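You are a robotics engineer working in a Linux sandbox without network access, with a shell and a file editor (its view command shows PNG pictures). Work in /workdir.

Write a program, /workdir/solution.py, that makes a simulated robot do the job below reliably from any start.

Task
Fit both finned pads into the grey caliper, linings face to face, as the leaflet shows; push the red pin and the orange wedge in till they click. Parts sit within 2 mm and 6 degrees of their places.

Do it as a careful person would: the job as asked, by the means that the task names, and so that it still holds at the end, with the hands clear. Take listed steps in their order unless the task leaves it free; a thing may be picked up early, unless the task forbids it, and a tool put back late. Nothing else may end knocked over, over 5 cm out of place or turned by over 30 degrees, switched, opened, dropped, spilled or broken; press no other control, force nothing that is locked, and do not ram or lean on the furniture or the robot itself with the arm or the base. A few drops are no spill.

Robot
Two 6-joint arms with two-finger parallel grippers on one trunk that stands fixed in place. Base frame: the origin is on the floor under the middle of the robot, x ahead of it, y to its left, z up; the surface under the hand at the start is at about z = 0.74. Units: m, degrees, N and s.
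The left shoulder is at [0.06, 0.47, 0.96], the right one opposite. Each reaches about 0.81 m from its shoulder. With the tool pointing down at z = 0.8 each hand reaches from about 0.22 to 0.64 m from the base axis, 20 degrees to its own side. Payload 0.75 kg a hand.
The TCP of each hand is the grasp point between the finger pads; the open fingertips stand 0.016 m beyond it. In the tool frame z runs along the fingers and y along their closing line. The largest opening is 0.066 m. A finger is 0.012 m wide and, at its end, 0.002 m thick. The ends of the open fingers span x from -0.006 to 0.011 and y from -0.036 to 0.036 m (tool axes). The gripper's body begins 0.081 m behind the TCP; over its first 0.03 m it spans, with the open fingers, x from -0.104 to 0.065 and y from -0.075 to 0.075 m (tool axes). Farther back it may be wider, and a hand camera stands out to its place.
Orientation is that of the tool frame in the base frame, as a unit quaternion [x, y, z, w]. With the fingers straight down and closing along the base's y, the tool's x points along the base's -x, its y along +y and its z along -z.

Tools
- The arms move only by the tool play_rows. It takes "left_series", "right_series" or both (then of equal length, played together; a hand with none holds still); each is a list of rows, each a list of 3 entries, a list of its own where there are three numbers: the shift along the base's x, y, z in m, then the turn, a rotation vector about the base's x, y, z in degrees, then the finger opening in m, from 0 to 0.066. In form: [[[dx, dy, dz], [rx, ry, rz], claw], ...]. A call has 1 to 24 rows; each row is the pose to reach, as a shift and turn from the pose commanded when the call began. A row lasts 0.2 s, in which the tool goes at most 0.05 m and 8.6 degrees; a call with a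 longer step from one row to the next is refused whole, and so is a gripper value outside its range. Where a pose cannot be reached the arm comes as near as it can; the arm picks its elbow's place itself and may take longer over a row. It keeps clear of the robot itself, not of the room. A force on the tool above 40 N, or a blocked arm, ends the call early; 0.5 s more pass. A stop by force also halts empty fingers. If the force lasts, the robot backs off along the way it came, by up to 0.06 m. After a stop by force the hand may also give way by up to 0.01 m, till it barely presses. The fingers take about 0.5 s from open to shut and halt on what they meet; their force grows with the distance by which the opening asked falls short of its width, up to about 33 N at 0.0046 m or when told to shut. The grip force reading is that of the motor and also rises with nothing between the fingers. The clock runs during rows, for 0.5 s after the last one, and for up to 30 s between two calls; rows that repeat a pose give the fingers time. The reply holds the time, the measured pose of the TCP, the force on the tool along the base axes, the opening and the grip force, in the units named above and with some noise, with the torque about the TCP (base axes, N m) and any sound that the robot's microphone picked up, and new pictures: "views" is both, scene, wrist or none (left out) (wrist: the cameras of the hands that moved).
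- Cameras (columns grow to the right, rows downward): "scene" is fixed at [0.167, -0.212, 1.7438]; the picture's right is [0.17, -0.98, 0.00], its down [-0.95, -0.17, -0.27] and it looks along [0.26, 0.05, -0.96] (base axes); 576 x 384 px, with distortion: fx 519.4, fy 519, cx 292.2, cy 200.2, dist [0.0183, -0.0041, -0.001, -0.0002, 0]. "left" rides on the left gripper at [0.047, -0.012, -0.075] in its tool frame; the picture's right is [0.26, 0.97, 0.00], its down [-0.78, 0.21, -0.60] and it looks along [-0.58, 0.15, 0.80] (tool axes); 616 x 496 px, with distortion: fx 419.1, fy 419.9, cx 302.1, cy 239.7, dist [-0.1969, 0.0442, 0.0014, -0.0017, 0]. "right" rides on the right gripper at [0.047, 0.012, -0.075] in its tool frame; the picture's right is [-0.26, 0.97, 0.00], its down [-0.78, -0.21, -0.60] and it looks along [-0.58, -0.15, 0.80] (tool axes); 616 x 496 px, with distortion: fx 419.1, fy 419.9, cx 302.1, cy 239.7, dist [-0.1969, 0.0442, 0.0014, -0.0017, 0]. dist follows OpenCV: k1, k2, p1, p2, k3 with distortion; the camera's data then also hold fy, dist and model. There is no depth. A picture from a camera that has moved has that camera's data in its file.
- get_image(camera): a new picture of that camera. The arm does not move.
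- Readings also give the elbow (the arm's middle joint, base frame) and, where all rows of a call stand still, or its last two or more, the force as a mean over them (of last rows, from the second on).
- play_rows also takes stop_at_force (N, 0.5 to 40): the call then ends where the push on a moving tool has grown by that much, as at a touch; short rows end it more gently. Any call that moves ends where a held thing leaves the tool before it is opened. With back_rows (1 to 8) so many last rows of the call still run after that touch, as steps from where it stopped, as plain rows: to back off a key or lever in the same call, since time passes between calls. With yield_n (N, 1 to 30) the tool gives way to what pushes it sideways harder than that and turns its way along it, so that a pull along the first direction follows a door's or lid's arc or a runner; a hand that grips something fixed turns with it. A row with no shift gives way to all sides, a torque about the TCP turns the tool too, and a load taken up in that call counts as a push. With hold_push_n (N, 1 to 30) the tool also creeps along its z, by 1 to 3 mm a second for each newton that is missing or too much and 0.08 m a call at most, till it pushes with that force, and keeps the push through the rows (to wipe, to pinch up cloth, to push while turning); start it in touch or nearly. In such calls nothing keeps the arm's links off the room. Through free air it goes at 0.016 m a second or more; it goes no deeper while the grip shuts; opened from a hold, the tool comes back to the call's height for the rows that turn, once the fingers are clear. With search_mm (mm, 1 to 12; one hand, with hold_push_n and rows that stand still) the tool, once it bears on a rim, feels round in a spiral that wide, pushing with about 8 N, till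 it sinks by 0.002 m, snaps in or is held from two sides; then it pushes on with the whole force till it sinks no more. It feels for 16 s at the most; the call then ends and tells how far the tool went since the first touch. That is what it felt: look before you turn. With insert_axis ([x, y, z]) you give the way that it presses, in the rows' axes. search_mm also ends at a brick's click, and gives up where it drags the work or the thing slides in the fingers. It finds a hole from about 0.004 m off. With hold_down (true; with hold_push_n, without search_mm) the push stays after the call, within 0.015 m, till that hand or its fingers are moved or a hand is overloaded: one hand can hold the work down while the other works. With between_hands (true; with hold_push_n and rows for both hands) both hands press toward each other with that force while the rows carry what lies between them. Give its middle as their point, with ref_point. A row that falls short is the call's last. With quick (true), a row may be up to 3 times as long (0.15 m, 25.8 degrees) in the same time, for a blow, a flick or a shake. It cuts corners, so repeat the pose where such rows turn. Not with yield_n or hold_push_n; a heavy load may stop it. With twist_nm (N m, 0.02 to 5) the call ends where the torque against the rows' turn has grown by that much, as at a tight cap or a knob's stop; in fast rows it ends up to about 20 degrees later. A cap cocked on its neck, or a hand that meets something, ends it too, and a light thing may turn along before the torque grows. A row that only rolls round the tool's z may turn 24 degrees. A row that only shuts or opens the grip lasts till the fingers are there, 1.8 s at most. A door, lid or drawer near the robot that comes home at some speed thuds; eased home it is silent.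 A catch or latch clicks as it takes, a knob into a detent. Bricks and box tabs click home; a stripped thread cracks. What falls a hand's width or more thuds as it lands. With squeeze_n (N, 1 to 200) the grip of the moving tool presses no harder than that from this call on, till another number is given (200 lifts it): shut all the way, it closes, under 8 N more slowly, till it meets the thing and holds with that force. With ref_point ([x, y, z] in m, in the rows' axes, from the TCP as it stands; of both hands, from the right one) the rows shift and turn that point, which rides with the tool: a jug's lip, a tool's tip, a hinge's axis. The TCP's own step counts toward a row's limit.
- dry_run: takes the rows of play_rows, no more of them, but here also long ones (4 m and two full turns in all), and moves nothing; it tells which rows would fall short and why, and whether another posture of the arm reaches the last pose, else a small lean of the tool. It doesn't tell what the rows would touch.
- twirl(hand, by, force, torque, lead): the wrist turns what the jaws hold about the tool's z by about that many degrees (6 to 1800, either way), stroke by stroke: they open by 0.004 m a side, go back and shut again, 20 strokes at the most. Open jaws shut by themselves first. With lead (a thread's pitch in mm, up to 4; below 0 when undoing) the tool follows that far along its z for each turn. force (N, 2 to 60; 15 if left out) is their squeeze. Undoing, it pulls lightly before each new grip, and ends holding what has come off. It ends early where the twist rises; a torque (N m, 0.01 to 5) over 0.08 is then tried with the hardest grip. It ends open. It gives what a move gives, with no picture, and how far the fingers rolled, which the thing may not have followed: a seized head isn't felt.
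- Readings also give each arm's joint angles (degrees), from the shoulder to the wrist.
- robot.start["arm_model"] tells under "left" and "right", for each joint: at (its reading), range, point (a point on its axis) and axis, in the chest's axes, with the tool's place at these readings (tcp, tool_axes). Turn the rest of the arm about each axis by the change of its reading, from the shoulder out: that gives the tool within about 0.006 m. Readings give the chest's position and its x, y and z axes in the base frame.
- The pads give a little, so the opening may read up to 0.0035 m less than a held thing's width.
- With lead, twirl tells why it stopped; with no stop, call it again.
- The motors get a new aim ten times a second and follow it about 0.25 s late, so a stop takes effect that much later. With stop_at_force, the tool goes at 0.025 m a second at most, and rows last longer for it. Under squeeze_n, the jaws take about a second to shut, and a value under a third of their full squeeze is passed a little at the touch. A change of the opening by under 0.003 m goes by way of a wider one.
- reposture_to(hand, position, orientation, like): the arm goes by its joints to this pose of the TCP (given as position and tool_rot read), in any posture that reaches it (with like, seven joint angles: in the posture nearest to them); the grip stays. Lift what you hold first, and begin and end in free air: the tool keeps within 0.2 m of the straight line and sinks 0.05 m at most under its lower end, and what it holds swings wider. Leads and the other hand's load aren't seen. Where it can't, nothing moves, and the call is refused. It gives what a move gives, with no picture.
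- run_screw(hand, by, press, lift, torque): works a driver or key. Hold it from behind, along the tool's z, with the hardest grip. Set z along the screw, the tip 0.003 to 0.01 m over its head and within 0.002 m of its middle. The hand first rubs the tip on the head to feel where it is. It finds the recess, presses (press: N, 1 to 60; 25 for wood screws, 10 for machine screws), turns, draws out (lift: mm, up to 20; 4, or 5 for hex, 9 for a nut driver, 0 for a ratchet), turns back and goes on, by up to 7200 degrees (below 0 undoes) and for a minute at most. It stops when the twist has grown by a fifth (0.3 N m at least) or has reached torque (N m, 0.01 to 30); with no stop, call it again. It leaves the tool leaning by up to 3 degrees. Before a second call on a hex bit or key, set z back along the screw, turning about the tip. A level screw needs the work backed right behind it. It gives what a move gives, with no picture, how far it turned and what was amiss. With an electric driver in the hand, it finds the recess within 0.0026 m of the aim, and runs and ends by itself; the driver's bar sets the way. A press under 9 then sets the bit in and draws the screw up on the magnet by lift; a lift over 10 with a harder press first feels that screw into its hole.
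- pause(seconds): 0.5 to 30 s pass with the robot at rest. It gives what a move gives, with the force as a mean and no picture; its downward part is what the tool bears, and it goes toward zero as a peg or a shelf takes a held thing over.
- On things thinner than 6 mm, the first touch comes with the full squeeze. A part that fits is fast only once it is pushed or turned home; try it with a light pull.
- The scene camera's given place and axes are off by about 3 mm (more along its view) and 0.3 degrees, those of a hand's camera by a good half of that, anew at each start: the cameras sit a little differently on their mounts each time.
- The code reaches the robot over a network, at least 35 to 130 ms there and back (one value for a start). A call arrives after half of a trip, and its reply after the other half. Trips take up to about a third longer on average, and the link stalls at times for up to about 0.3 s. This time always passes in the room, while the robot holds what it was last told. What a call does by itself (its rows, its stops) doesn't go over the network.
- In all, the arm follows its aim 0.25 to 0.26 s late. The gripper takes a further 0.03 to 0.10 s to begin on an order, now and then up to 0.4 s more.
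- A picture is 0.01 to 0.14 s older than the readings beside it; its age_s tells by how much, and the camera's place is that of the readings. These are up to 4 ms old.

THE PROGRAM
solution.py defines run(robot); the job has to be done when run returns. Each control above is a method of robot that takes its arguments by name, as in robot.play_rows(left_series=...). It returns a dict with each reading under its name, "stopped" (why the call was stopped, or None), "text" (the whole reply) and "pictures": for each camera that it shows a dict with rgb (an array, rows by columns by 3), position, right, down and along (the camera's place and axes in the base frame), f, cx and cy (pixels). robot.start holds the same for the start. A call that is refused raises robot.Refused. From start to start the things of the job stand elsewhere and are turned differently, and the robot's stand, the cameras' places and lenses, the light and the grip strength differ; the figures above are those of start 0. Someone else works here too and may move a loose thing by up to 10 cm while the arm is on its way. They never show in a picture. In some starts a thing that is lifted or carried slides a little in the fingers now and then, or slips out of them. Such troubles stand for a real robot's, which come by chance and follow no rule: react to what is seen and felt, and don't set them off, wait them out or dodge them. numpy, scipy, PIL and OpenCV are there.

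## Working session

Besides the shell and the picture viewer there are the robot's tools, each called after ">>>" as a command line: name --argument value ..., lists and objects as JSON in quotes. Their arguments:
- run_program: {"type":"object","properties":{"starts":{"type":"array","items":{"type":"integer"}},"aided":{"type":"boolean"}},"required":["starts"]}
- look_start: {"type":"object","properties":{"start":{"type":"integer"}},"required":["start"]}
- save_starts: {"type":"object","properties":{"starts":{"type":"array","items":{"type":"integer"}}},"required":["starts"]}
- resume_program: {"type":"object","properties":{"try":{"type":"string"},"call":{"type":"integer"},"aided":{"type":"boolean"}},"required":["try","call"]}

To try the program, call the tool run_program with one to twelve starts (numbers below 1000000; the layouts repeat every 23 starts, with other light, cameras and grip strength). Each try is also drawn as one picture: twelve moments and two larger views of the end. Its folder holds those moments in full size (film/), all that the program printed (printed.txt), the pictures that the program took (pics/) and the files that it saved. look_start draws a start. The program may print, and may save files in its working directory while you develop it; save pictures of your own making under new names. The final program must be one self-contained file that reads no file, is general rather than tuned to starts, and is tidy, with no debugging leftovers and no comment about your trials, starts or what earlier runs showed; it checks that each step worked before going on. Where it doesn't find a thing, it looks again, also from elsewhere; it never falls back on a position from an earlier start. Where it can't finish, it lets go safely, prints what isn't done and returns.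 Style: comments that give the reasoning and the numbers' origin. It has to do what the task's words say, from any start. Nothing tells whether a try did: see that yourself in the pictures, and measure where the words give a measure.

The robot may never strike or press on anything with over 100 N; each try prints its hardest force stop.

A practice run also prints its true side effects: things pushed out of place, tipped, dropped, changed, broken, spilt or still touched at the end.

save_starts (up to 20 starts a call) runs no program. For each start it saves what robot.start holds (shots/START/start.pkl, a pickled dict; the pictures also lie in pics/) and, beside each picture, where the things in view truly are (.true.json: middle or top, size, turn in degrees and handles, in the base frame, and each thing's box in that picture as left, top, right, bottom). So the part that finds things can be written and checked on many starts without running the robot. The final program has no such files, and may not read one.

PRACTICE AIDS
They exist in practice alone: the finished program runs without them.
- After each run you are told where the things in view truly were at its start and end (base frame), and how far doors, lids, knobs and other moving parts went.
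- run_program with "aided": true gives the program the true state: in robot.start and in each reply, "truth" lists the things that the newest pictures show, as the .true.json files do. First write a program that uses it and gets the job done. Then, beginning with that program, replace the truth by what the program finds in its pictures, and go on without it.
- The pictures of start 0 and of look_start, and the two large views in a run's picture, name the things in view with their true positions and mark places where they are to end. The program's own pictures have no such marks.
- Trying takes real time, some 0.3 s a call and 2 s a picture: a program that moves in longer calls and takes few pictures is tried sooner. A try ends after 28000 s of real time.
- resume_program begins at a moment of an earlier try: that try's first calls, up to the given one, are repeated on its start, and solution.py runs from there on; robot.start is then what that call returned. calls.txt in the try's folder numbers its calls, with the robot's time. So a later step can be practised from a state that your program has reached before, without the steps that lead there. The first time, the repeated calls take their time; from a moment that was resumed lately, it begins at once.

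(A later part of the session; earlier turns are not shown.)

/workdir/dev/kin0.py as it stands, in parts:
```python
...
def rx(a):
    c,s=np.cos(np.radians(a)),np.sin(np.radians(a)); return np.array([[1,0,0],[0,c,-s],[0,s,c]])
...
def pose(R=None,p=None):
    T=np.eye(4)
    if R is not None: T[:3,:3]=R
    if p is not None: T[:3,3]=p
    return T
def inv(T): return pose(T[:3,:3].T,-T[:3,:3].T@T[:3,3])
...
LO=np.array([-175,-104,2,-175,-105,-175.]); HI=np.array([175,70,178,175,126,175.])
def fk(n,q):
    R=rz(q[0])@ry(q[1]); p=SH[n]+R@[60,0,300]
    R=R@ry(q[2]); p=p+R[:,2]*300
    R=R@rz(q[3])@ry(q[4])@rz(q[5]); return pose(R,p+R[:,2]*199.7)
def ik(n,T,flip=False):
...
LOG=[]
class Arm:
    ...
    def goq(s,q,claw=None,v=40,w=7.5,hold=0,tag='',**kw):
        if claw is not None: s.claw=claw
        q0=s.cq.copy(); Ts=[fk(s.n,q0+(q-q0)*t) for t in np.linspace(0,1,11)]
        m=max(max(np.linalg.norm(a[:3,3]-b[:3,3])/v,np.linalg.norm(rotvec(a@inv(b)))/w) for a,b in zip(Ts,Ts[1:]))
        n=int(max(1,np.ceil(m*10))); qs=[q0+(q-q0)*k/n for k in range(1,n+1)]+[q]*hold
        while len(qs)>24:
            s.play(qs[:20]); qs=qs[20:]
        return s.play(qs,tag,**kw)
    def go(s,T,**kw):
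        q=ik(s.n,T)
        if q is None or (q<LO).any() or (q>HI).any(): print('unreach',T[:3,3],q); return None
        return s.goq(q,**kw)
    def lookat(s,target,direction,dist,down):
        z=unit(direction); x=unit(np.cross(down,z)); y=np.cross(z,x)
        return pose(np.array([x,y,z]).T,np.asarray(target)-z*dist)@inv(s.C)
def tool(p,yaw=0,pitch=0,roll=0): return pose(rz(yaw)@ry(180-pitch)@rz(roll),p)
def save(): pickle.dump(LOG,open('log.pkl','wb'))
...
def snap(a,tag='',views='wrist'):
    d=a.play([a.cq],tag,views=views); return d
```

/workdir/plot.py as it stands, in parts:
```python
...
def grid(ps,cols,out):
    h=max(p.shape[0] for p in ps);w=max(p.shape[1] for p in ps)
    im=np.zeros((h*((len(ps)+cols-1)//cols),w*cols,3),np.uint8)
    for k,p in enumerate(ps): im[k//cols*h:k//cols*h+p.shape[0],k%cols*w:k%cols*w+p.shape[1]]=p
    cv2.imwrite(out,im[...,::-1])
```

```bash
cd /workdir && python3 - <<'E'
import pickle
for i in range(23):
    d=pickle.load(open(f'shots/{i}/start.pkl','rb'))
    import json,glob
    r={}
    for f in glob.glob(f'shots/{i}/pics/*.true.json'):
        t=json.load(open(f)); t=t if isinstance(t,list) else t.get('things',t)
        for x in t: r[x['name']]=x
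    x=r.get('brake leaflet'); print(i,x and (x['centre'],x['size'],x['yaw'],x.get('tilt'),x['foot_top_z']))
E
cat > dev/e6.py <<'E'
def run(robot):
    L=Arm(robot,'left'); R=Arm(robot,'right')
    LOG.append(dict(tag='start',d=robot.start))
    lf=[t for t in robot.start['truth'] if t['name']=='brake leaflet']
    cy=1000*lf[0]['centre'][1] if lf else 30
    rng=np.random.default_rng(int(abs(cy)))
    park={'left':tool([300,330,1020]),'right':tool([300,-330,1020])}
    L.go(park['left'])
    for a,ys in ((R,(-230,-60)),(L,(280,110))):
        for y in ys:
            a.go(a.lookat([420,y,740],[.25,0,-1],360,[1,0,0]),hold=2)
            snap(a,'survey')
        k=0
        for _ in range(3000):
            az=rng.uniform(0,360); el=rng.uniform(35,85); di=rng.uniform(200,260)
            d=-np.array([np.cos(np.radians(el))*np.cos(np.radians(az)),np.cos(np.radians(el))*np.sin(np.radians(az)),np.sin(np.radians(el))])
            T=a.lookat([470,cy,800],d,di,rng.normal(size=3))@a.C@pose(rx(-10))@inv(a.C)
            q=ik(a.n,T)
            if q is None or (q<LO+5).any() or (q>HI-5).any() or q[4]<20 or q[2]<28 or T[2,2]>-.4: continue
            ok=True
            for t in np.linspace(0,1,9)[1:]:
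                U=fk(a.n,a.cq+(q-a.cq)*t)
                P=np.array([(0,36,16),(0,-36,16),(65,75,-81),(65,-75,-81),(-104,75,-81),(-104,-75,-81)])@U[:3,:3].T+U[:3,3]
                if P[:,2].min()<875 or (P[:,0]>530+(P[:,2]-740)*.5).any() or P[:,0].min()<200: ok=False
            if not ok: continue
            a.goq(q,hold=2); snap(a,'cal'); k+=1
            if k==5: break
        a.go(a.lookat([420,ys[1],740],[.25,0,-1],360,[1,0,0]),claw=28,hold=2); snap(a,'f28')
        a.go(park[a.n],claw=66)
    save()
E
cat dev/kin0.py dev/e6.py > solution.py
```

```text
0 None
1 ([0.662, 0.183, 0.873], [0.42, 0.193, 0.265], -91.0, 0, [0.74, 1.005])
2 ([0.66, 0.051, 0.873], [0.42, 0.193, 0.265], -83.0, 0, [0.74, 1.005])
3 ([0.645, 0.013, 0.873], [0.42, 0.193, 0.265], -98.0, 0, [0.74, 1.005])
4 ([0.665, -0.011, 0.873], [0.42, 0.193, 0.265], -89.0, 0, [0.74, 1.005])
5 ([0.651, -0.076, 0.873], [0.42, 0.193, 0.265], -96.0, 0, [0.74, 1.005])
6 ([0.661, 0.12, 0.873], [0.42, 0.193, 0.265], -96.0, 0, [0.74, 1.005])
7 ([0.639, -0.014, 0.873], [0.42, 0.193, 0.265], -87.0, 0, [0.74, 1.005])
8 ([0.672, 0.023, 0.873], [0.42, 0.193, 0.265], -93.0, 0, [0.74, 1.005])
9 ([0.675, 0.024, 0.873], [0.42, 0.193, 0.265], -91.0, 0, [0.74, 1.005])
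10 ([0.705, -0.122, 0.873], [0.42, 0.193, 0.265], -96.0, 0, [0.74, 1.005])
11 None
12 ([0.649, 0.085, 0.873], [0.42, 0.193, 0.265], -84.0, 0, [0.74, 1.005])
13 ([0.712, 0.051, 0.873], [0.42, 0.193, 0.265], -89.0, 0, [0.74, 1.005])
14 ([0.628, 0.031, 0.873], [0.42, 0.193, 0.265], -83.0, 0, [0.74, 1.005])
15 ([0.627, 0.036, 0.873], [0.42, 0.193, 0.265], -87.0, 0, [0.74, 1.005])
16 None
17 ([0.641, 0.212, 0.873], [0.42, 0.193, 0.265], -78.0, 0, [0.74, 1.005])
18 ([0.631, -0.182, 0.873], [0.42, 0.193, 0.265], -101.0, 0, [0.74, 1.005])
19 ([0.624, 0.183, 0.873], [0.42, 0.193, 0.265], -88.0, 0, [0.74, 1.005])
20 ([0.655, -0.072, 0.873], [0.42, 0.193, 0.265], -85.0, 0, [0.74, 1.005])
21 ([0.668, 0.095, 0.873], [0.42, 0.193, 0.265], -91.0, 0, [0.74, 1.005])
22 ([0.723, 0.108, 0.873], [0.42, 0.193, 0.265], -89.0, 0, [0.74, 1.005])
```

>>> run_program --starts '[1,2,3,4,5,6,9,10,11,12,16,18]' --aided true

```text
start 1: the program ran to its end; ended at 93 s after 41 calls; force stops 0; side effects: none; picture: runs/010_start1/film.png
truly, at the start (base frame, m): finned pad middle [0.497, 0.204, 0.743], turned 157.0 degrees; finned pad middle [0.359, 0.049, 0.743], turned 180.0 degrees; pad pin middle [0.293, -0.063, 0.766], turned 22.0 degrees; transport wedge middle [0.363, -0.058, 0.779], turned -82.0 degrees; pad board middle [0.313, 0.12, 0.752], turned -120.0 degrees; pin board middle [0.328, -0.062, 0.754], turned -82.0 degrees; chain box middle [0.325, -0.23, 0.754], turned -2.0 degrees; address label middle [0.49, -0.29, 0.815], turned -90.0 degrees; cleat box middle [0.31, -0.31, 0.753], turned 3.0 degrees; label feeder middle [0.516, -0.29, 0.777], turned -90.0 degrees; sealant bottle middle [0.285, -0.385, 0.777], turned -90.0 degrees; rim tape roll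 middle [0.37, -0.385, 0.753], turned -90.0 degrees; brake leaflet middle [0.662, 0.183, 0.873], turned -91.0 degrees; bar end stopper middle [0.35, 0.442, 0.768], turned -90.0 degrees
truly, at the end (base frame, m): finned pad middle [0.497, 0.204, 0.743], turned 157.0 degrees; finned pad middle [0.359, 0.049, 0.743], turned 180.0 degrees; pad pin middle [0.293, -0.063, 0.766], turned 22.0 degrees; transport wedge middle [0.363, -0.058, 0.779], turned -82.0 degrees; sealant bottle middle [0.285, -0.385, 0.777], turned -90.0 degrees; cleat box middle [0.31, -0.31, 0.753], turned 3.0 degrees; rim tape roll middle [0.37, -0.385, 0.753], turned -90.0 degrees; address label middle [0.49, -0.29, 0.815], turned -90.0 degrees; chain box middle [0.325, -0.23, 0.754], turned -2.0 degrees; label feeder middle [0.516, -0.29, 0.777], turned -90.0 degrees; pad board middle [0.313, 0.12, 0.752], turned -120.0 degrees; shipping carton left bottom flap middle [0.328, -0.535, 0.748], turned to 0.0 degrees (shut 90.0, open 0.0); shipping carton left wall middle [0.415, -0.535, 0.748], turned to 2.0 degrees (shut 90.0, open 0.0); right grip rest middle [0.35, 0.56, 0.756], turned -90.0 degrees; shipping carton front bottom flap middle [0.324, -0.565, 0.742], turned to 0.0 degrees (shut 90.0, open 0.0); flanged grip middle [0.35, 0.597, 0.772], turned -3.0 degrees
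truly, parts that move: shipping carton left bottom flap turns from 90 (shut) to 0 (open) degrees: 0 at the start, 0 to 0 on the way, 0 at the end; shipping carton left wall turns from 90 (shut) to 0 (open) degrees: 2 at the start, 2 to 2 on the way, 2 at the end; shipping carton front bottom flap turns from 90 (shut) to 0 (open) degrees: 0 at the start, 0 to 0 on the way, 0 at the end

start 2: the program ran to its end; ended at 93 s after 40 calls; force stops 0; side effects: none; picture: runs/010_start2/film.png
truly, at the start (base frame, m): finned pad middle [0.312, 0.078, 0.743], turned -24.0 degrees; finned pad middle [0.401, 0.208, 0.751], turned -118.0 degrees; pad pin middle [0.389, -0.174, 0.766], turned -22.0 degrees; transport wedge middle [0.443, -0.219, 0.779], turned -126.0 degrees; pin board middle [0.415, -0.198, 0.754], turned -126.0 degrees; chain box middle [0.325, -0.33, 0.754], turned -2.0 degrees; address label middle [0.49, -0.39, 0.815], turned -90.0 degrees; pad board middle [0.39, 0.14, 0.752], turned -81.0 degrees; label feeder middle [0.516, -0.39, 0.777], turned -90.0 degrees; cleat box middle [0.31, -0.41, 0.753], turned 3.0 degrees; bar end stopper middle [0.35, 0.342, 0.768], turned -90.0 degrees; sealant bottle middle [0.285, -0.485, 0.777], turned -90.0 degrees; lock collar middle [0.35, 0.403, 0.772], turned 2.0 degrees; rim tape roll middle [0.37, -0.485, 0.753], turned -90.0 degrees; brake leaflet middle [0.66, 0.051, 0.873], turned -83.0 degrees; right grip rest middle [0.35, 0.46, 0.756], turned -90.0 degrees
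truly, at the end (base frame, m): finned pad middle [0.312, 0.078, 0.743], turned -24.0 degrees; finned pad middle [0.401, 0.208, 0.751], turned -118.0 degrees; pad pin middle [0.389, -0.174, 0.766], turned -22.0 degrees; transport wedge middle [0.443, -0.219, 0.779], turned -126.0 degrees; bar end stopper middle [0.35, 0.342, 0.768], turned -90.0 degrees; lock collar middle [0.35, 0.403, 0.772], turned 2.0 degrees; chain box middle [0.325, -0.33, 0.754], turned -2.0 degrees; cleat box middle [0.31, -0.41, 0.753], turned 3.0 degrees; address label middle [0.49, -0.39, 0.815], turned -90.0 degrees; sealant bottle middle [0.285, -0.485, 0.777], turned -90.0 degrees; flanged grip middle [0.35, 0.497, 0.772], turned -3.0 degrees; right grip rest middle [0.35, 0.46, 0.756], turned -90.0 degrees; rim tape roll middle [0.37, -0.485, 0.753], turned -90.0 degrees; pin board middle [0.415, -0.198, 0.754], turned -126.0 degrees; label feeder middle [0.516, -0.39, 0.777], turned -90.0 degrees; pad board middle [0.39, 0.14, 0.752], turned -81.0 degrees
truly, parts that move: shipping carton left bottom flap turns from 90 (shut) to 0 (open) degrees: 0 at the start, 0 to 0 on the way, 0 at the end

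start 3: the program ran to its end; ended at 81 s after 38 calls; force stops 0; side effects: none; picture: runs/010_start3/film.png
truly, at the start (base frame, m): finned pad middle [0.382, 0.002, 0.743], turned -125.0 degrees; finned pad middle [0.423, 0.094, 0.743], turned 121.0 degrees; pad pin middle [0.332, -0.153, 0.766], turned -2.0 degrees; transport wedge middle [0.398, -0.177, 0.779], turned -106.0 degrees; pad board middle [0.361, 0.08, 0.752], turned -70.0 degrees; bar end stopper middle [0.35, 0.292, 0.768], turned -90.0 degrees; brake leaflet middle [0.645, 0.013, 0.873], turned -98.0 degrees; pin board middle [0.364, -0.166, 0.754], turned -106.0 degrees; lock collar middle [0.35, 0.353, 0.772], turned 2.0 degrees; chain box middle [0.325, -0.38, 0.754], turned -2.0 degrees; address label middle [0.49, -0.44, 0.815], turned -90.0 degrees; cleat box middle [0.31, -0.46, 0.753], turned 3.0 degrees; right grip rest middle [0.35, 0.41, 0.756], turned -90.0 degrees
truly, at the end (base frame, m): finned pad middle [0.382, 0.002, 0.743], turned -125.0 degrees; finned pad middle [0.423, 0.094, 0.743], turned 121.0 degrees; pad pin middle [0.332, -0.153, 0.766], turned -2.0 degrees; transport wedge middle [0.398, -0.177, 0.779], turned -106.0 degrees; lock collar middle [0.35, 0.353, 0.772], turned 2.0 degrees; bar end stopper middle [0.35, 0.292, 0.768], turned -90.0 degrees; chain box middle [0.325, -0.38, 0.754], turned -2.0 degrees; flanged grip middle [0.35, 0.447, 0.772], turned -3.0 degrees; right grip rest middle [0.35, 0.41, 0.756], turned -90.0 degrees; cleat box middle [0.31, -0.46, 0.753], turned 3.0 degrees; address label middle [0.49, -0.44, 0.815], turned -90.0 degrees; sealant bottle middle [0.285, -0.535, 0.777], turned -90.0 degrees;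 pin board middle [0.364, -0.166, 0.754], turned -106.0 degrees; rim tape roll middle [0.37, -0.535, 0.753], turned -90.0 degrees; label feeder middle [0.516, -0.44, 0.777], turned -90.0 degrees; pad board middle [0.361, 0.08, 0.752], turned -70.0 degrees
truly, parts that move: shipping carton left bottom flap turns from 90 (shut) to 0 (open) degrees: 0 at the start, 0 to 0 on the way, 0 at the end

start 4: the program ran to its end; ended at 80 s after 37 calls; force stops 0; side effects: none; picture: runs/010_start4/film.png
truly, at the start (base frame, m): finned pad middle [0.42, -0.005, 0.749], turned 92.0 degrees; finned pad middle [0.321, 0.258, 0.743], turned 164.0 degrees; pad pin middle [0.388, -0.111, 0.766], turned 24.0 degrees; transport wedge middle [0.458, -0.103, 0.779], turned -80.0 degrees; pin board middle [0.424, -0.109, 0.754], turned -80.0 degrees; chain box middle [0.325, -0.28, 0.754], turned -2.0 degrees; address label middle [0.49, -0.34, 0.815], turned -90.0 degrees; cleat box middle [0.31, -0.36, 0.753], turned 3.0 degrees; pad board middle [0.4, 0.165, 0.752], turned -90.0 degrees; label feeder middle [0.516, -0.34, 0.777], turned -90.0 degrees; brake leaflet middle [0.665, -0.011, 0.873], turned -89.0 degrees; sealant bottle middle [0.285, -0.435, 0.777], turned -90.0 degrees; rim tape roll middle [0.37, -0.435, 0.753], turned -90.0 degrees; bar end stopper middle [0.35, 0.392, 0.768], turned -90.0 degrees
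truly, at the end (base frame, m): finned pad middle [0.42, -0.005, 0.749], turned 92.0 degrees; finned pad middle [0.321, 0.258, 0.743], turned 164.0 degrees; pad pin middle [0.388, -0.111, 0.766], turned 24.0 degrees; transport wedge middle [0.458, -0.103, 0.779], turned -80.0 degrees; bar end stopper middle [0.35, 0.392, 0.768], turned -90.0 degrees; sealant bottle middle [0.285, -0.435, 0.777], turned -90.0 degrees; cleat box middle [0.31, -0.36, 0.753], turned 3.0 degrees; chain box middle [0.325, -0.28, 0.754], turned -2.0 degrees; address label middle [0.49, -0.34, 0.815], turned -90.0 degrees; rim tape roll middle [0.37, -0.435, 0.753], turned -90.0 degrees; label feeder middle [0.516, -0.34, 0.777], turned -90.0 degrees; pad board middle [0.4, 0.165, 0.752], turned -90.0 degrees; right grip rest middle [0.35, 0.51, 0.756], turned -90.0 degrees; flanged grip middle [0.35, 0.547, 0.772], turned -3.0 degrees; shipping carton left bottom flap middle [0.328, -0.585, 0.748], turned to 0.0 degrees (shut 90.0, open 0.0); pin board middle [0.424, -0.109, 0.754], turned -80.0 degrees
truly, parts that move: shipping carton left bottom flap turns from 90 (shut) to 0 (open) degrees: 0 at the start, 0 to 0 on the way, 0 at the end; shipping carton left wall turns from 90 (shut) to 0 (open) degrees: 2 at the start, 2 to 2 on the way, 2 at the end; shipping carton front bottom flap turns from 90 (shut) to 0 (open) degrees: 0 at the start, 0 to 0 on the way, 0 at the end

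start 5: the program ran to its end; ended at 113 s after 45 calls; force stops 0; side effects: none; picture: runs/010_start5/film.png
truly, at the start (base frame, m): finned pad middle [0.328, 0.058, 0.743], turned 118.0 degrees; finned pad middle [0.509, 0.05, 0.743], turned -51.0 degrees; pad pin middle [0.367, -0.245, 0.766], turned 4.0 degrees; transport wedge middle [0.435, -0.262, 0.779], turned -100.0 degrees; pin board middle [0.401, -0.255, 0.754], turned -100.0 degrees; pad board middle [0.4, 0.065, 0.752], turned -90.0 degrees; chain box middle [0.325, -0.38, 0.754], turned -2.0 degrees; address label middle [0.49, -0.44, 0.815], turned -90.0 degrees; bar end stopper middle [0.35, 0.292, 0.768], turned -90.0 degrees; label feeder middle [0.516, -0.44, 0.777], turned -90.0 degrees; cleat box middle [0.31, -0.46, 0.753], turned 3.0 degrees; brake leaflet middle [0.651, -0.076, 0.873], turned -96.0 degrees; lock collar middle [0.35, 0.353, 0.772], turned 2.0 degrees; sealant bottle middle [0.285, -0.535, 0.777], turned -90.0 degrees; rim tape roll middle [0.37, -0.535, 0.753], turned -90.0 degrees
truly, at the end (base frame, m): finned pad middle [0.328, 0.058, 0.743], turned 118.0 degrees; finned pad middle [0.509, 0.05, 0.743], turned -51.0 degrees; pad pin middle [0.367, -0.245, 0.766], turned 4.0 degrees; transport wedge middle [0.435, -0.262, 0.779], turned -100.0 degrees; lock collar middle [0.35, 0.353, 0.772], turned 2.0 degrees; bar end stopper middle [0.35, 0.292, 0.768], turned -90.0 degrees; chain box middle [0.325, -0.38, 0.754], turned -2.0 degrees; flanged grip middle [0.35, 0.447, 0.772], turned -3.0 degrees; right grip rest middle [0.35, 0.41, 0.756], turned -90.0 degrees; cleat box middle [0.31, -0.46, 0.753], turned 3.0 degrees; address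 label middle [0.49, -0.44, 0.815], turned -90.0 degrees; pin board middle [0.401, -0.255, 0.754], turned -100.0 degrees; sealant bottle middle [0.285, -0.535, 0.777], turned -90.0 degrees; rim tape roll middle [0.37, -0.535, 0.753], turned -90.0 degrees; label feeder middle [0.516, -0.44, 0.777], turned -90.0 degrees; pad board middle [0.4, 0.065, 0.752], turned -90.0 degrees
truly, parts that move: shipping carton left bottom flap turns from 90 (shut) to 0 (open) degrees: 0 at the start, 0 to 0 on the way, 0 at the end

start 6: the program ran to its end; ended at 80 s after 38 calls; force stops 0; side effects: none; picture: runs/010_start6/film.png
truly, at the start (base frame, m): finned pad middle [0.456, 0.273, 0.743], turned 124.0 degrees; finned pad middle [0.293, -0.039, 0.743], turned -173.0 degrees; pad pin middle [0.393, -0.069, 0.766], turned 10.0 degrees; transport wedge middle [0.463, -0.077, 0.779], turned -93.0 degrees; pad board middle [0.4, 0.215, 0.752], turned -90.0 degrees; chain box middle [0.325, -0.23, 0.754], turned -2.0 degrees; address label middle [0.49, -0.29, 0.815], turned -90.0 degrees; bar end stopper middle [0.35, 0.442, 0.768], turned -90.0 degrees; pin board middle [0.428, -0.075, 0.754], turned -93.0 degrees; cleat box middle [0.31, -0.31, 0.753], turned 3.0 degrees; brake leaflet middle [0.661, 0.12, 0.873], turned -96.0 degrees; lock collar middle [0.35, 0.503, 0.772], turned 2.0 degrees; label feeder middle [0.516, -0.29, 0.777], turned -90.0 degrees; sealant bottle middle [0.285, -0.385, 0.777], turned -90.0 degrees; rim tape roll middle [0.37, -0.385, 0.753], turned -90.0 degrees; right grip rest middle [0.35, 0.56, 0.756], turned -90.0 degrees
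truly, at the end (base frame, m): finned pad middle [0.456, 0.273, 0.743], turned 124.0 degrees; finned pad middle [0.293, -0.039, 0.743], turned -173.0 degrees; pad pin middle [0.393, -0.069, 0.766], turned 10.0 degrees; transport wedge middle [0.463, -0.077, 0.779], turned -93.0 degrees; sealant bottle middle [0.285, -0.385, 0.777], turned -90.0 degrees; cleat box middle [0.31, -0.31, 0.753], turned 3.0 degrees; bar end stopper middle [0.35, 0.442, 0.768], turned -90.0 degrees; rim tape roll middle [0.37, -0.385, 0.753], turned -90.0 degrees; address label middle [0.49, -0.29, 0.815], turned -90.0 degrees; chain box middle [0.325, -0.23, 0.754], turned -2.0 degrees; pad board middle [0.4, 0.215, 0.752], turned -90.0 degrees; lock collar middle [0.35, 0.503, 0.772], turned 2.0 degrees; label feeder middle [0.516, -0.29, 0.777], turned -90.0 degrees; shipping carton left bottom flap middle [0.328, -0.535, 0.748], turned to 0.0 degrees (shut 90.0, open 0.0); shipping carton left wall middle [0.415, -0.535, 0.748], turned to 2.0 degrees (shut 90.0, open 0.0); shipping carton front bottom flap middle [0.324, -0.565, 0.742], turned to 0.0 degrees (shut 90.0, open 0.0)
truly, parts that move: shipping carton left bottom flap turns from 90 (shut) to 0 (open) degrees: 0 at the start, 0 to 0 on the way, 0 at the end; shipping carton left wall turns from 90 (shut) to 0 (open) degrees: 2 at the start, 2 to 2 on the way, 2 at the end; shipping carton front bottom flap turns from 90 (shut) to 0 (open) degrees: 0 at the start, 0 to 0 on the way, 0 at the end

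start 9: the program ran to its end; ended at 104 s after 44 calls; force stops 0; side effects: none; picture: runs/010_start9/film.png
truly, at the start (base frame, m): finned pad middle [0.304, 0.25, 0.75], turned -53.0 degrees; finned pad middle [0.433, 0.015, 0.743], turned -64.0 degrees; pad pin middle [0.339, -0.063, 0.766], turned -10.0 degrees; transport wedge middle [0.401, -0.095, 0.779], turned -114.0 degrees; pad board middle [0.335, 0.206, 0.752], turned -125.0 degrees; pin board middle [0.369, -0.08, 0.754], turned -114.0 degrees; chain box middle [0.325, -0.23, 0.754], turned -2.0 degrees; bar end stopper middle [0.35, 0.442, 0.768], turned -90.0 degrees; address label middle [0.49, -0.29, 0.815], turned -90.0 degrees; cleat box middle [0.31, -0.31, 0.753], turned 3.0 degrees; lock collar middle [0.35, 0.504, 0.772], turned 2.0 degrees; brake leaflet middle [0.675, 0.024, 0.873], turned -91.0 degrees; sealant bottle middle [0.285, -0.385, 0.777], turned -90.0 degrees; label feeder middle [0.516, -0.29, 0.777], turned -90.0 degrees
truly, at the end (base frame, m): finned pad middle [0.304, 0.25, 0.75], turned -53.0 degrees; finned pad middle [0.433, 0.015, 0.743], turned -64.0 degrees; pad pin middle [0.339, -0.063, 0.766], turned -10.0 degrees; transport wedge middle [0.401, -0.095, 0.779], turned -114.0 degrees; sealant bottle middle [0.285, -0.385, 0.777], turned -90.0 degrees; cleat box middle [0.31, -0.31, 0.753], turned 3.0 degrees; rim tape roll middle [0.37, -0.385, 0.753], turned -90.0 degrees; address label middle [0.49, -0.29, 0.815], turned -90.0 degrees; chain box middle [0.325, -0.23, 0.754], turned -2.0 degrees; pad board middle [0.335, 0.206, 0.752], turned -125.0 degrees; label feeder middle [0.516, -0.29, 0.777], turned -90.0 degrees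; shipping carton left bottom flap middle [0.328, -0.535, 0.748], turned to 0.0 degrees (shut 90.0, open 0.0); shipping carton left wall middle [0.415, -0.535, 0.748], turned to 2.0 degrees (shut 90.0, open 0.0); right grip rest middle [0.35, 0.56, 0.756], turned -90.0 degrees; shipping carton front bottom flap middle [0.324, -0.565, 0.742], turned to 0.0 degrees (shut 90.0, open 0.0); flanged grip middle [0.35, 0.597, 0.772], turned -3.0 degrees
truly, parts that move: shipping carton left bottom flap turns from 90 (shut) to 0 (open) degrees: 0 at the start, 0 to 0 on the way, 0 at the end; shipping carton left wall turns from 90 (shut) to 0 (open) degrees: 2 at the start, 2 to 2 on the way, 2 at the end; shipping carton front bottom flap turns from 90 (shut) to 0 (open) degrees: 0 at the start, 0 to 0 on the way, 0 at the end; shipping carton left top flap turns from 90 (shut) to 0 (open) degrees: 0 at the start, 0 to 0 on the way, 0 at the end

start 10: the program ran to its end; ended at 73 s after 37 calls; force stops 0; side effects: none; picture: runs/010_start10/film.png
truly, at the start (base frame, m): finned pad middle [0.481, -0.062, 0.743], turned -94.0 degrees; finned pad middle [0.401, -0.057, 0.743], turned 150.0 degrees; pad pin middle [0.315, -0.189, 0.766], turned 20.0 degrees; transport wedge middle [0.385, -0.187, 0.779], turned -84.0 degrees; pad board middle [0.45, 0.015, 0.752], turned -90.0 degrees; bar end stopper middle [0.4, 0.242, 0.768], turned -90.0 degrees; lock collar middle [0.4, 0.304, 0.772], turned 2.0 degrees; pin board middle [0.351, -0.189, 0.754], turned -84.0 degrees; right grip rest middle [0.4, 0.36, 0.756], turned -90.0 degrees; flanged grip middle [0.4, 0.397, 0.772], turned -3.0 degrees; chain box middle [0.375, -0.43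, 0.754], turned -2.0 degrees; brake leaflet middle [0.705, -0.122, 0.873], turned -96.0 degrees; address label middle [0.54, -0.49, 0.815], turned -90.0 degrees; cleat box middle [0.36, -0.51, 0.753], turned 3.0 degrees
truly, at the end (base frame, m): finned pad middle [0.481, -0.062, 0.743], turned -94.0 degrees; finned pad middle [0.401, -0.057, 0.743], turned 150.0 degrees; pad pin middle [0.315, -0.189, 0.766], turned 20.0 degrees; transport wedge middle [0.385, -0.187, 0.779], turned -84.0 degrees; lock collar middle [0.4, 0.304, 0.772], turned 2.0 degrees; flanged grip middle [0.4, 0.397, 0.772], turned -3.0 degrees; bar end stopper middle [0.4, 0.242, 0.768], turned -90.0 degrees; chain box middle [0.375, -0.43, 0.754], turned -2.0 degrees; right grip rest middle [0.4, 0.36, 0.756], turned -90.0 degrees; pin board middle [0.351, -0.189, 0.754], turned -84.0 degrees; cleat box middle [0.36, -0.51, 0.753], turned 3.0 degrees; address label middle [0.54, -0.49, 0.815], turned -90.0 degrees; sealant bottle middle [0.335, -0.585, 0.777], turned -90.0 degrees; rim tape roll middle [0.42, -0.585, 0.753], turned -90.0 degrees; label feeder middle [0.566, -0.49, 0.777], turned -90.0 degrees; pad board middle [0.45, 0.015, 0.752], turned -90.0 degrees

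start 11: the program ran to its end; ended at 80 s after 38 calls; force stops 0; side effects: none; picture: runs/010_start11/film.png
truly, at the start (base frame, m): finned pad middle [0.476, 0.31, 0.743], turned -99.0 degrees; finned pad middle [0.315, -0.007, 0.743], turned -90.0 degrees; pad pin middle [0.389, -0.032, 0.766], turned 15.0 degrees; transport wedge middle [0.459, -0.035, 0.779], turned -89.0 degrees; pin board middle [0.424, -0.035, 0.754], turned -89.0 degrees; chain box middle [0.375, -0.23, 0.754], turned -2.0 degrees; cleat box middle [0.36, -0.31, 0.753], turned 3.0 degrees; address label middle [0.54, -0.29, 0.815], turned -90.0 degrees; sealant bottle middle [0.335, -0.385, 0.777], turned -90.0 degrees; label feeder middle [0.566, -0.29, 0.777], turned -90.0 degrees; pad board middle [0.45, 0.215, 0.752], turned -90.0 degrees; rim tape roll middle [0.42, -0.385, 0.753], turned -90.0 degrees; bar end stopper middle [0.4, 0.442, 0.768], turned -90.0 degrees
truly, at the end (base frame, m): finned pad middle [0.476, 0.31, 0.743], turned -99.0 degrees; finned pad middle [0.315, -0.007, 0.743], turned -90.0 degrees; pad pin middle [0.389, -0.032, 0.766], turned 15.0 degrees; transport wedge middle [0.459, -0.035, 0.779], turned -89.0 degrees; sealant bottle middle [0.335, -0.385, 0.777], turned -90.0 degrees; cleat box middle [0.36, -0.31, 0.753], turned 3.0 degrees; bar end stopper middle [0.4, 0.442, 0.768], turned -90.0 degrees; chain box middle [0.375, -0.23, 0.754], turned -2.0 degrees; rim tape roll middle [0.42, -0.385, 0.753], turned -90.0 degrees; lock collar middle [0.4, 0.503, 0.772], turned 2.0 degrees; address label middle [0.54, -0.29, 0.815], turned -90.0 degrees; pad board middle [0.45, 0.215, 0.752], turned -90.0 degrees; shipping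 carton left bottom flap middle [0.378, -0.535, 0.748], turned to 0.0 degrees (shut 90.0, open 0.0); label feeder middle [0.566, -0.29, 0.777], turned -90.0 degrees; right grip rest middle [0.4, 0.56, 0.756], turned -90.0 degrees; shipping carton front bottom flap middle [0.374, -0.565, 0.742], turned to 0.0 degrees (shut 90.0, open 0.0)
truly, parts that move: shipping carton left bottom flap turns from 90 (shut) to 0 (open) degrees: 0 at the start, 0 to 0 on the way, 0 at the end; shipping carton front bottom flap turns from 90 (shut) to 0 (open) degrees: 0 at the start, 0 to 0 on the way, 0 at the end; shipping carton left wall turns from 90 (shut) to 0 (open) degrees: 2 at the start, 2 to 2 on the way, 2 at the end

start 12: the program ran to its end; ended at 90 s after 40 calls; force stops 0; side effects: none; picture: runs/010_start12/film.png
truly, at the start (base frame, m): finned pad middle [0.336, 0.207, 0.749], turned -22.0 degrees; finned pad middle [0.466, 0.155, 0.743], turned -96.0 degrees; pad pin middle [0.31, -0.186, 0.766], turned 38.0 degrees; transport wedge middle [0.376, -0.161, 0.779], turned -66.0 degrees; pad board middle [0.38, 0.155, 0.752], turned -88.0 degrees; pin board middle [0.343, -0.175, 0.754], turned -66.0 degrees; bar end stopper middle [0.35, 0.342, 0.768], turned -90.0 degrees; lock collar middle [0.35, 0.403, 0.772], turned 2.0 degrees; brake leaflet middle [0.649, 0.085, 0.873], turned -84.0 degrees; chain box middle [0.325, -0.33, 0.754], turned -2.0 degrees; right grip rest middle [0.35, 0.46, 0.756], turned -90.0 degrees; address label middle [0.49, -0.39, 0.815], turned -90.0 degrees; flanged grip middle [0.35, 0.497, 0.772], turned -3.0 degrees; cleat box middle [0.31, -0.41, 0.753], turned 3.0 degrees; label feeder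 middle [0.516, -0.39, 0.777], turned -90.0 degrees; sealant bottle middle [0.285, -0.485, 0.777], turned -90.0 degrees
truly, at the end (base frame, m): finned pad middle [0.336, 0.207, 0.749], turned -22.0 degrees; finned pad middle [0.466, 0.155, 0.743], turned -96.0 degrees; pad pin middle [0.31, -0.186, 0.766], turned 38.0 degrees; transport wedge middle [0.376, -0.161, 0.779], turned -66.0 degrees; bar end stopper middle [0.35, 0.342, 0.768], turned -90.0 degrees; lock collar middle [0.35, 0.403, 0.772], turned 2.0 degrees; chain box middle [0.325, -0.33, 0.754], turned -2.0 degrees; cleat box middle [0.31, -0.41, 0.753], turned 3.0 degrees; address label middle [0.49, -0.39, 0.815], turned -90.0 degrees; sealant bottle middle [0.285, -0.485, 0.777], turned -90.0 degrees; flanged grip middle [0.35, 0.497, 0.772], turned -3.0 degrees; right grip rest middle [0.35, 0.46, 0.756], turned -90.0 degrees; rim tape roll middle [0.37, -0.485, 0.753], turned -90.0 degrees; pin board middle [0.343, -0.175, 0.754], turned -66.0 degrees; pad board middle [0.38, 0.155, 0.752], turned -88.0 degrees; label feeder middle [0.516, -0.39, 0.777], turned -90.0 degrees
truly, parts that move: shipping carton left bottom flap turns from 90 (shut) to 0 (open) degrees: 0 at the start, 0 to 0 on the way, 0 at the end

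start 16: the program ran to its end; ended at 79 s after 38 calls; force stops 0; side effects: none; picture: runs/010_start16/film.png
truly, at the start (base frame, m): finned pad middle [0.386, -0.058, 0.743], turned 130.0 degrees; finned pad middle [0.565, -0.248, 0.743], turned -143.0 degrees; pad pin middle [0.43, -0.228, 0.766], turned -14.0 degrees; transport wedge middle [0.49, -0.264, 0.779], turned -118.0 degrees; pad board middle [0.45, 0.015, 0.752], turned -90.0 degrees; bar end stopper middle [0.4, 0.242, 0.768], turned -90.0 degrees; chain box middle [0.375, -0.43, 0.754], turned -2.0 degrees; pin board middle [0.459, -0.247, 0.754], turned -118.0 degrees; cleat box middle [0.36, -0.51, 0.753], turned 3.0 degrees; address label middle [0.54, -0.49, 0.815], turned -90.0 degrees; lock collar middle [0.4, 0.303, 0.772], turned 2.0 degrees; sealant bottle middle [0.335, -0.585, 0.777], turned -90.0 degrees
truly, at the end (base frame, m): finned pad middle [0.386, -0.058, 0.743], turned 130.0 degrees; finned pad middle [0.565, -0.248, 0.743], turned -143.0 degrees; pad pin middle [0.43, -0.228, 0.766], turned -14.0 degrees; transport wedge middle [0.49, -0.264, 0.779], turned -118.0 degrees; lock collar middle [0.4, 0.303, 0.772], turned 2.0 degrees; flanged grip middle [0.4, 0.397, 0.772], turned -3.0 degrees; bar end stopper middle [0.4, 0.242, 0.768], turned -90.0 degrees; chain box middle [0.375, -0.43, 0.754], turned -2.0 degrees; right grip rest middle [0.4, 0.36, 0.756], turned -90.0 degrees; cleat box middle [0.36, -0.51, 0.753], turned 3.0 degrees; pin board middle [0.459, -0.247, 0.754], turned -118.0 degrees; address label middle [0.54, -0.49, 0.815], turned -90.0 degrees; sealant bottle middle [0.335, -0.585, 0.777], turned -90.0 degrees; rim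 tape roll middle [0.42, -0.585, 0.753], turned -90.0 degrees; label feeder middle [0.566, -0.49, 0.777], turned -90.0 degrees; pad board middle [0.45, 0.015, 0.752], turned -90.0 degrees

start 18: the program ran to its end; ended at 81 s after 38 calls; force stops 0; side effects: none; picture: runs/010_start18/film.png
truly, at the start (base frame, m): finned pad middle [0.332, -0.14, 0.743], turned -167.0 degrees; finned pad middle [0.388, -0.024, 0.75], turned 137.0 degrees; pad pin middle [0.335, -0.299, 0.766], turned 27.0 degrees; transport wedge middle [0.404, -0.287, 0.779], turned -77.0 degrees; pad board middle [0.354, 0.034, 0.752], turned -82.0 degrees; address label middle [0.49, -0.49, 0.815], turned -90.0 degrees; chain box middle [0.325, -0.43, 0.754], turned -2.0 degrees; bar end stopper middle [0.35, 0.242, 0.768], turned -90.0 degrees; pin board middle [0.37, -0.294, 0.754], turned -77.0 degrees; cleat box middle [0.31, -0.51, 0.753], turned 3.0 degrees; label feeder middle [0.516, -0.49, 0.777], turned -90.0 degrees; lock collar middle [0.35, 0.303, 0.772], turned 2.0 degrees; sealant bottle middle [0.285, -0.585, 0.777], turned -90.0 degrees; rim tape roll middle [0.37, -0.585, 0.753], turned -90.0 degrees; brake leaflet middle [0.631, -0.182, 0.873], turned -101.0 degrees; right grip rest middle [0.35, 0.36, 0.756], turned -90.0 degrees
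truly, at the end (base frame, m): finned pad middle [0.332, -0.14, 0.743], turned -167.0 degrees; finned pad middle [0.388, -0.024, 0.75], turned 137.0 degrees; pad pin middle [0.335, -0.299, 0.766], turned 27.0 degrees; transport wedge middle [0.404, -0.287, 0.779], turned -77.0 degrees; lock collar middle [0.35, 0.303, 0.772], turned 2.0 degrees; flanged grip middle [0.35, 0.397, 0.772], turned -3.0 degrees; bar end stopper middle [0.35, 0.242, 0.768], turned -90.0 degrees; chain box middle [0.325, -0.43, 0.754], turned -2.0 degrees; pin board middle [0.37, -0.294, 0.754], turned -77.0 degrees; right grip rest middle [0.35, 0.36, 0.756], turned -90.0 degrees; address label middle [0.49, -0.49, 0.815], turned -90.0 degrees; cleat box middle [0.31, -0.51, 0.753], turned 3.0 degrees; sealant bottle middle [0.285, -0.585, 0.777], turned -90.0 degrees; label feeder middle [0.516, -0.49, 0.777], turned -90.0 degrees; rim tape roll middle [0.37, -0.585, 0.753], turned -90.0 degrees; brake leaflet middle [0.631, -0.182, 0.873], turned -101.0 degrees
```

```bash
cd /workdir
python3 - <<'E'
import pickle,sys
sys.path.insert(0,'.')
from plot import grid
import numpy as np,cv2
ims=[]
for s in (2,4,10,16):
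    L=pickle.load(open(f'runs/010_start{s}/log.pkl','rb'))
    es=[e for e in L if e['tag']=='survey']
    for i in (0,1,3,2):
        e=es[i]; ims.append(cv2.resize(np.ascontiguousarray(e['d']['pictures'][e['n']]['rgb']),None,fx=.72,fy=.72,interpolation=cv2.INTER_AREA))
grid(ims,4,'v/a.png')
E
```

```text
(no output)
```

View /workdir/v/a.png

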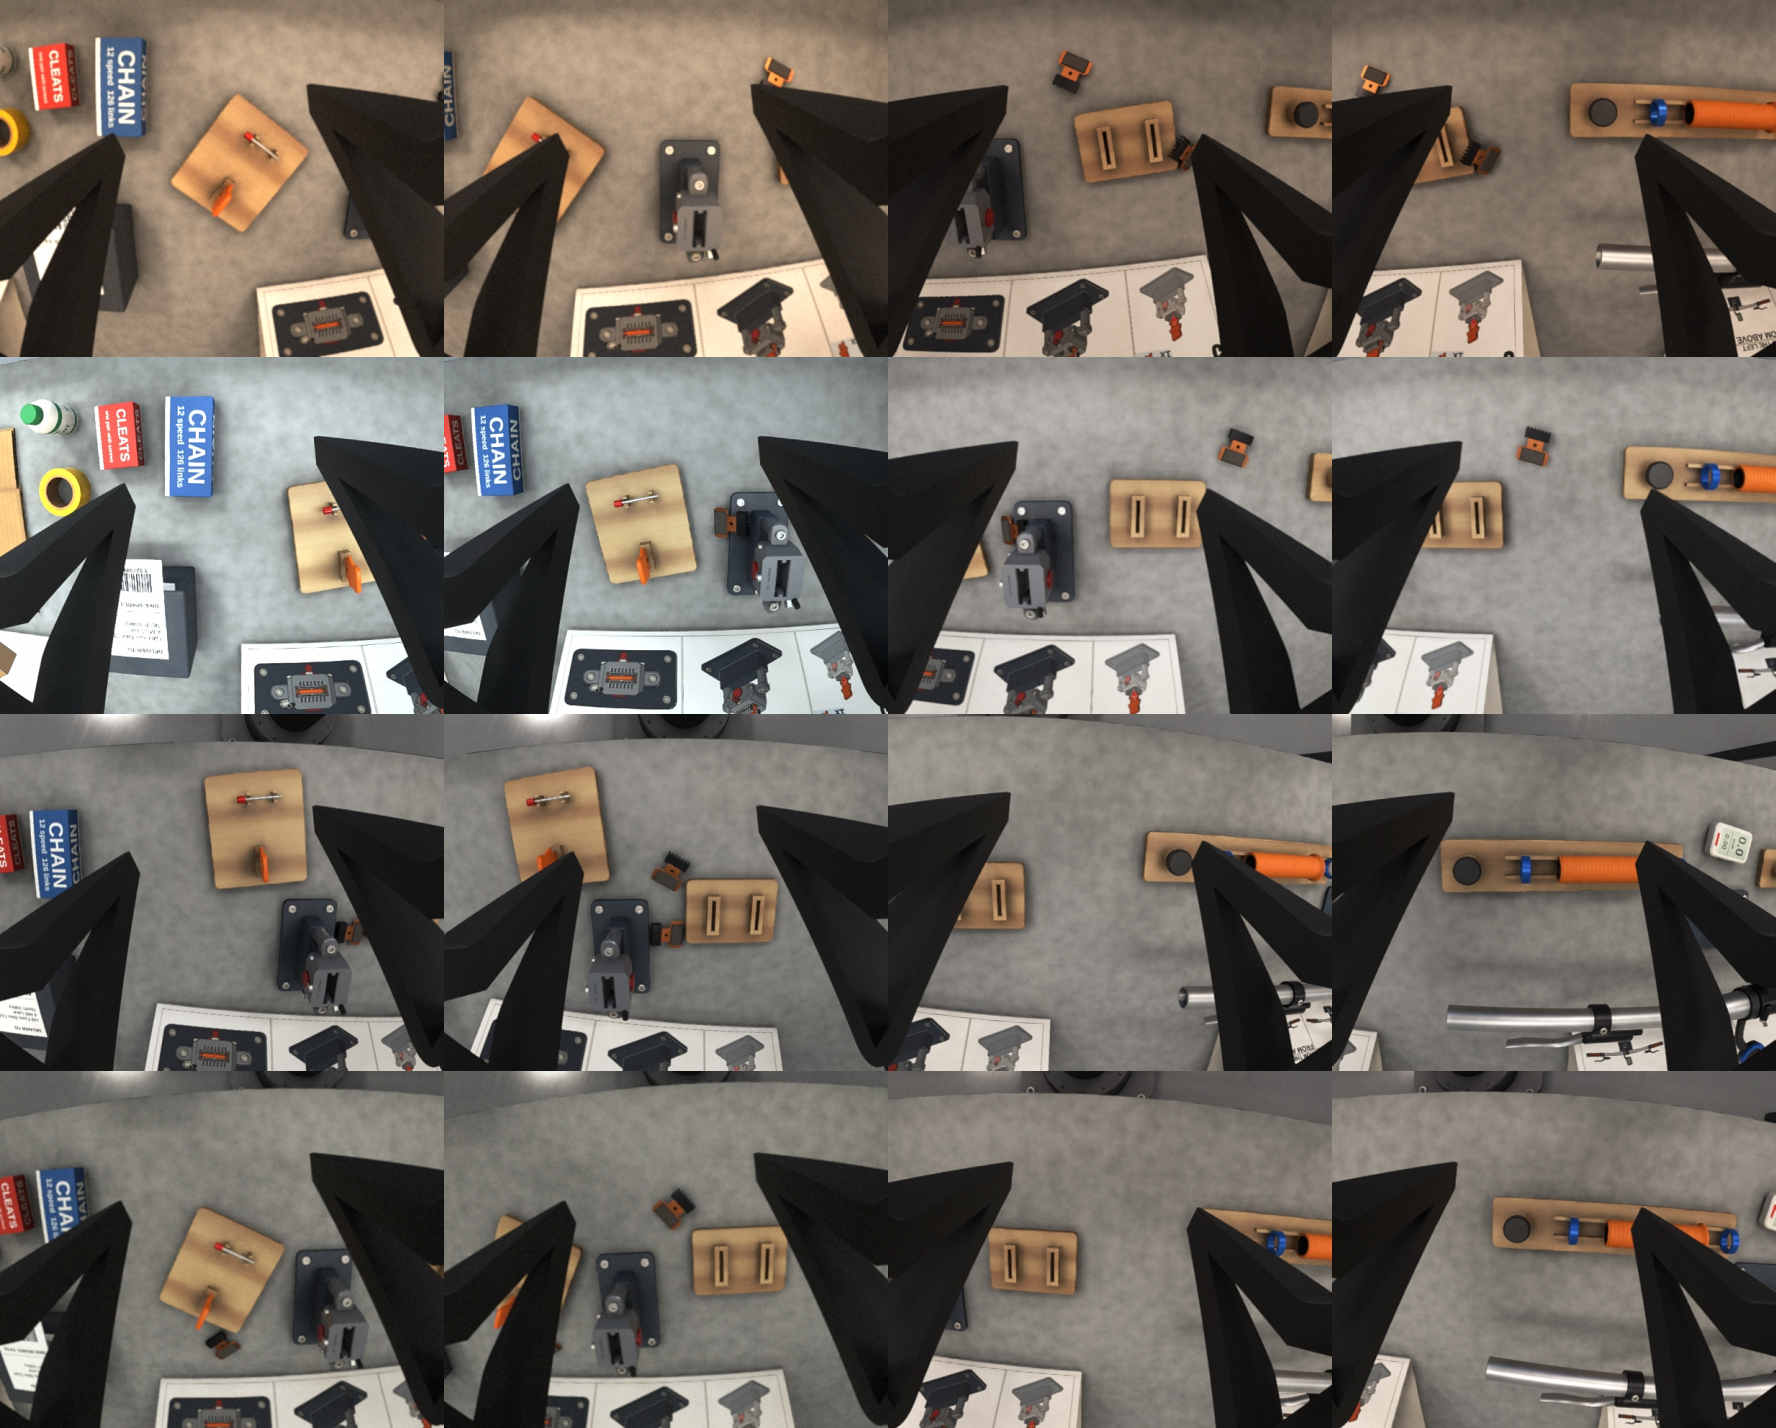

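```bash
cd /workdir && python3 - <<'E'
import pickle,sys
sys.path.insert(0,'.')
from plot import grid
import numpy as np,cv2
ims=[]
L=pickle.load(open('runs/009_start0/log.pkl','rb'))
f=[e for e in L if e['tag']=='fingers']
g=lambda im:(255*np.clip(im/140.,0,1)**.55).astype('uint8')
for i in (0,1,2): ims.append(g(f[i]['d']['pictures']['right']['rgb']))
o=[e for e in L if e['tag']=='other']
for i in (0,1,2): ims.append(g(o[i]['d']['pictures']['left']['rgb']))
grid(ims,3,'v/a.png')
E
```

```text
(no output)
```

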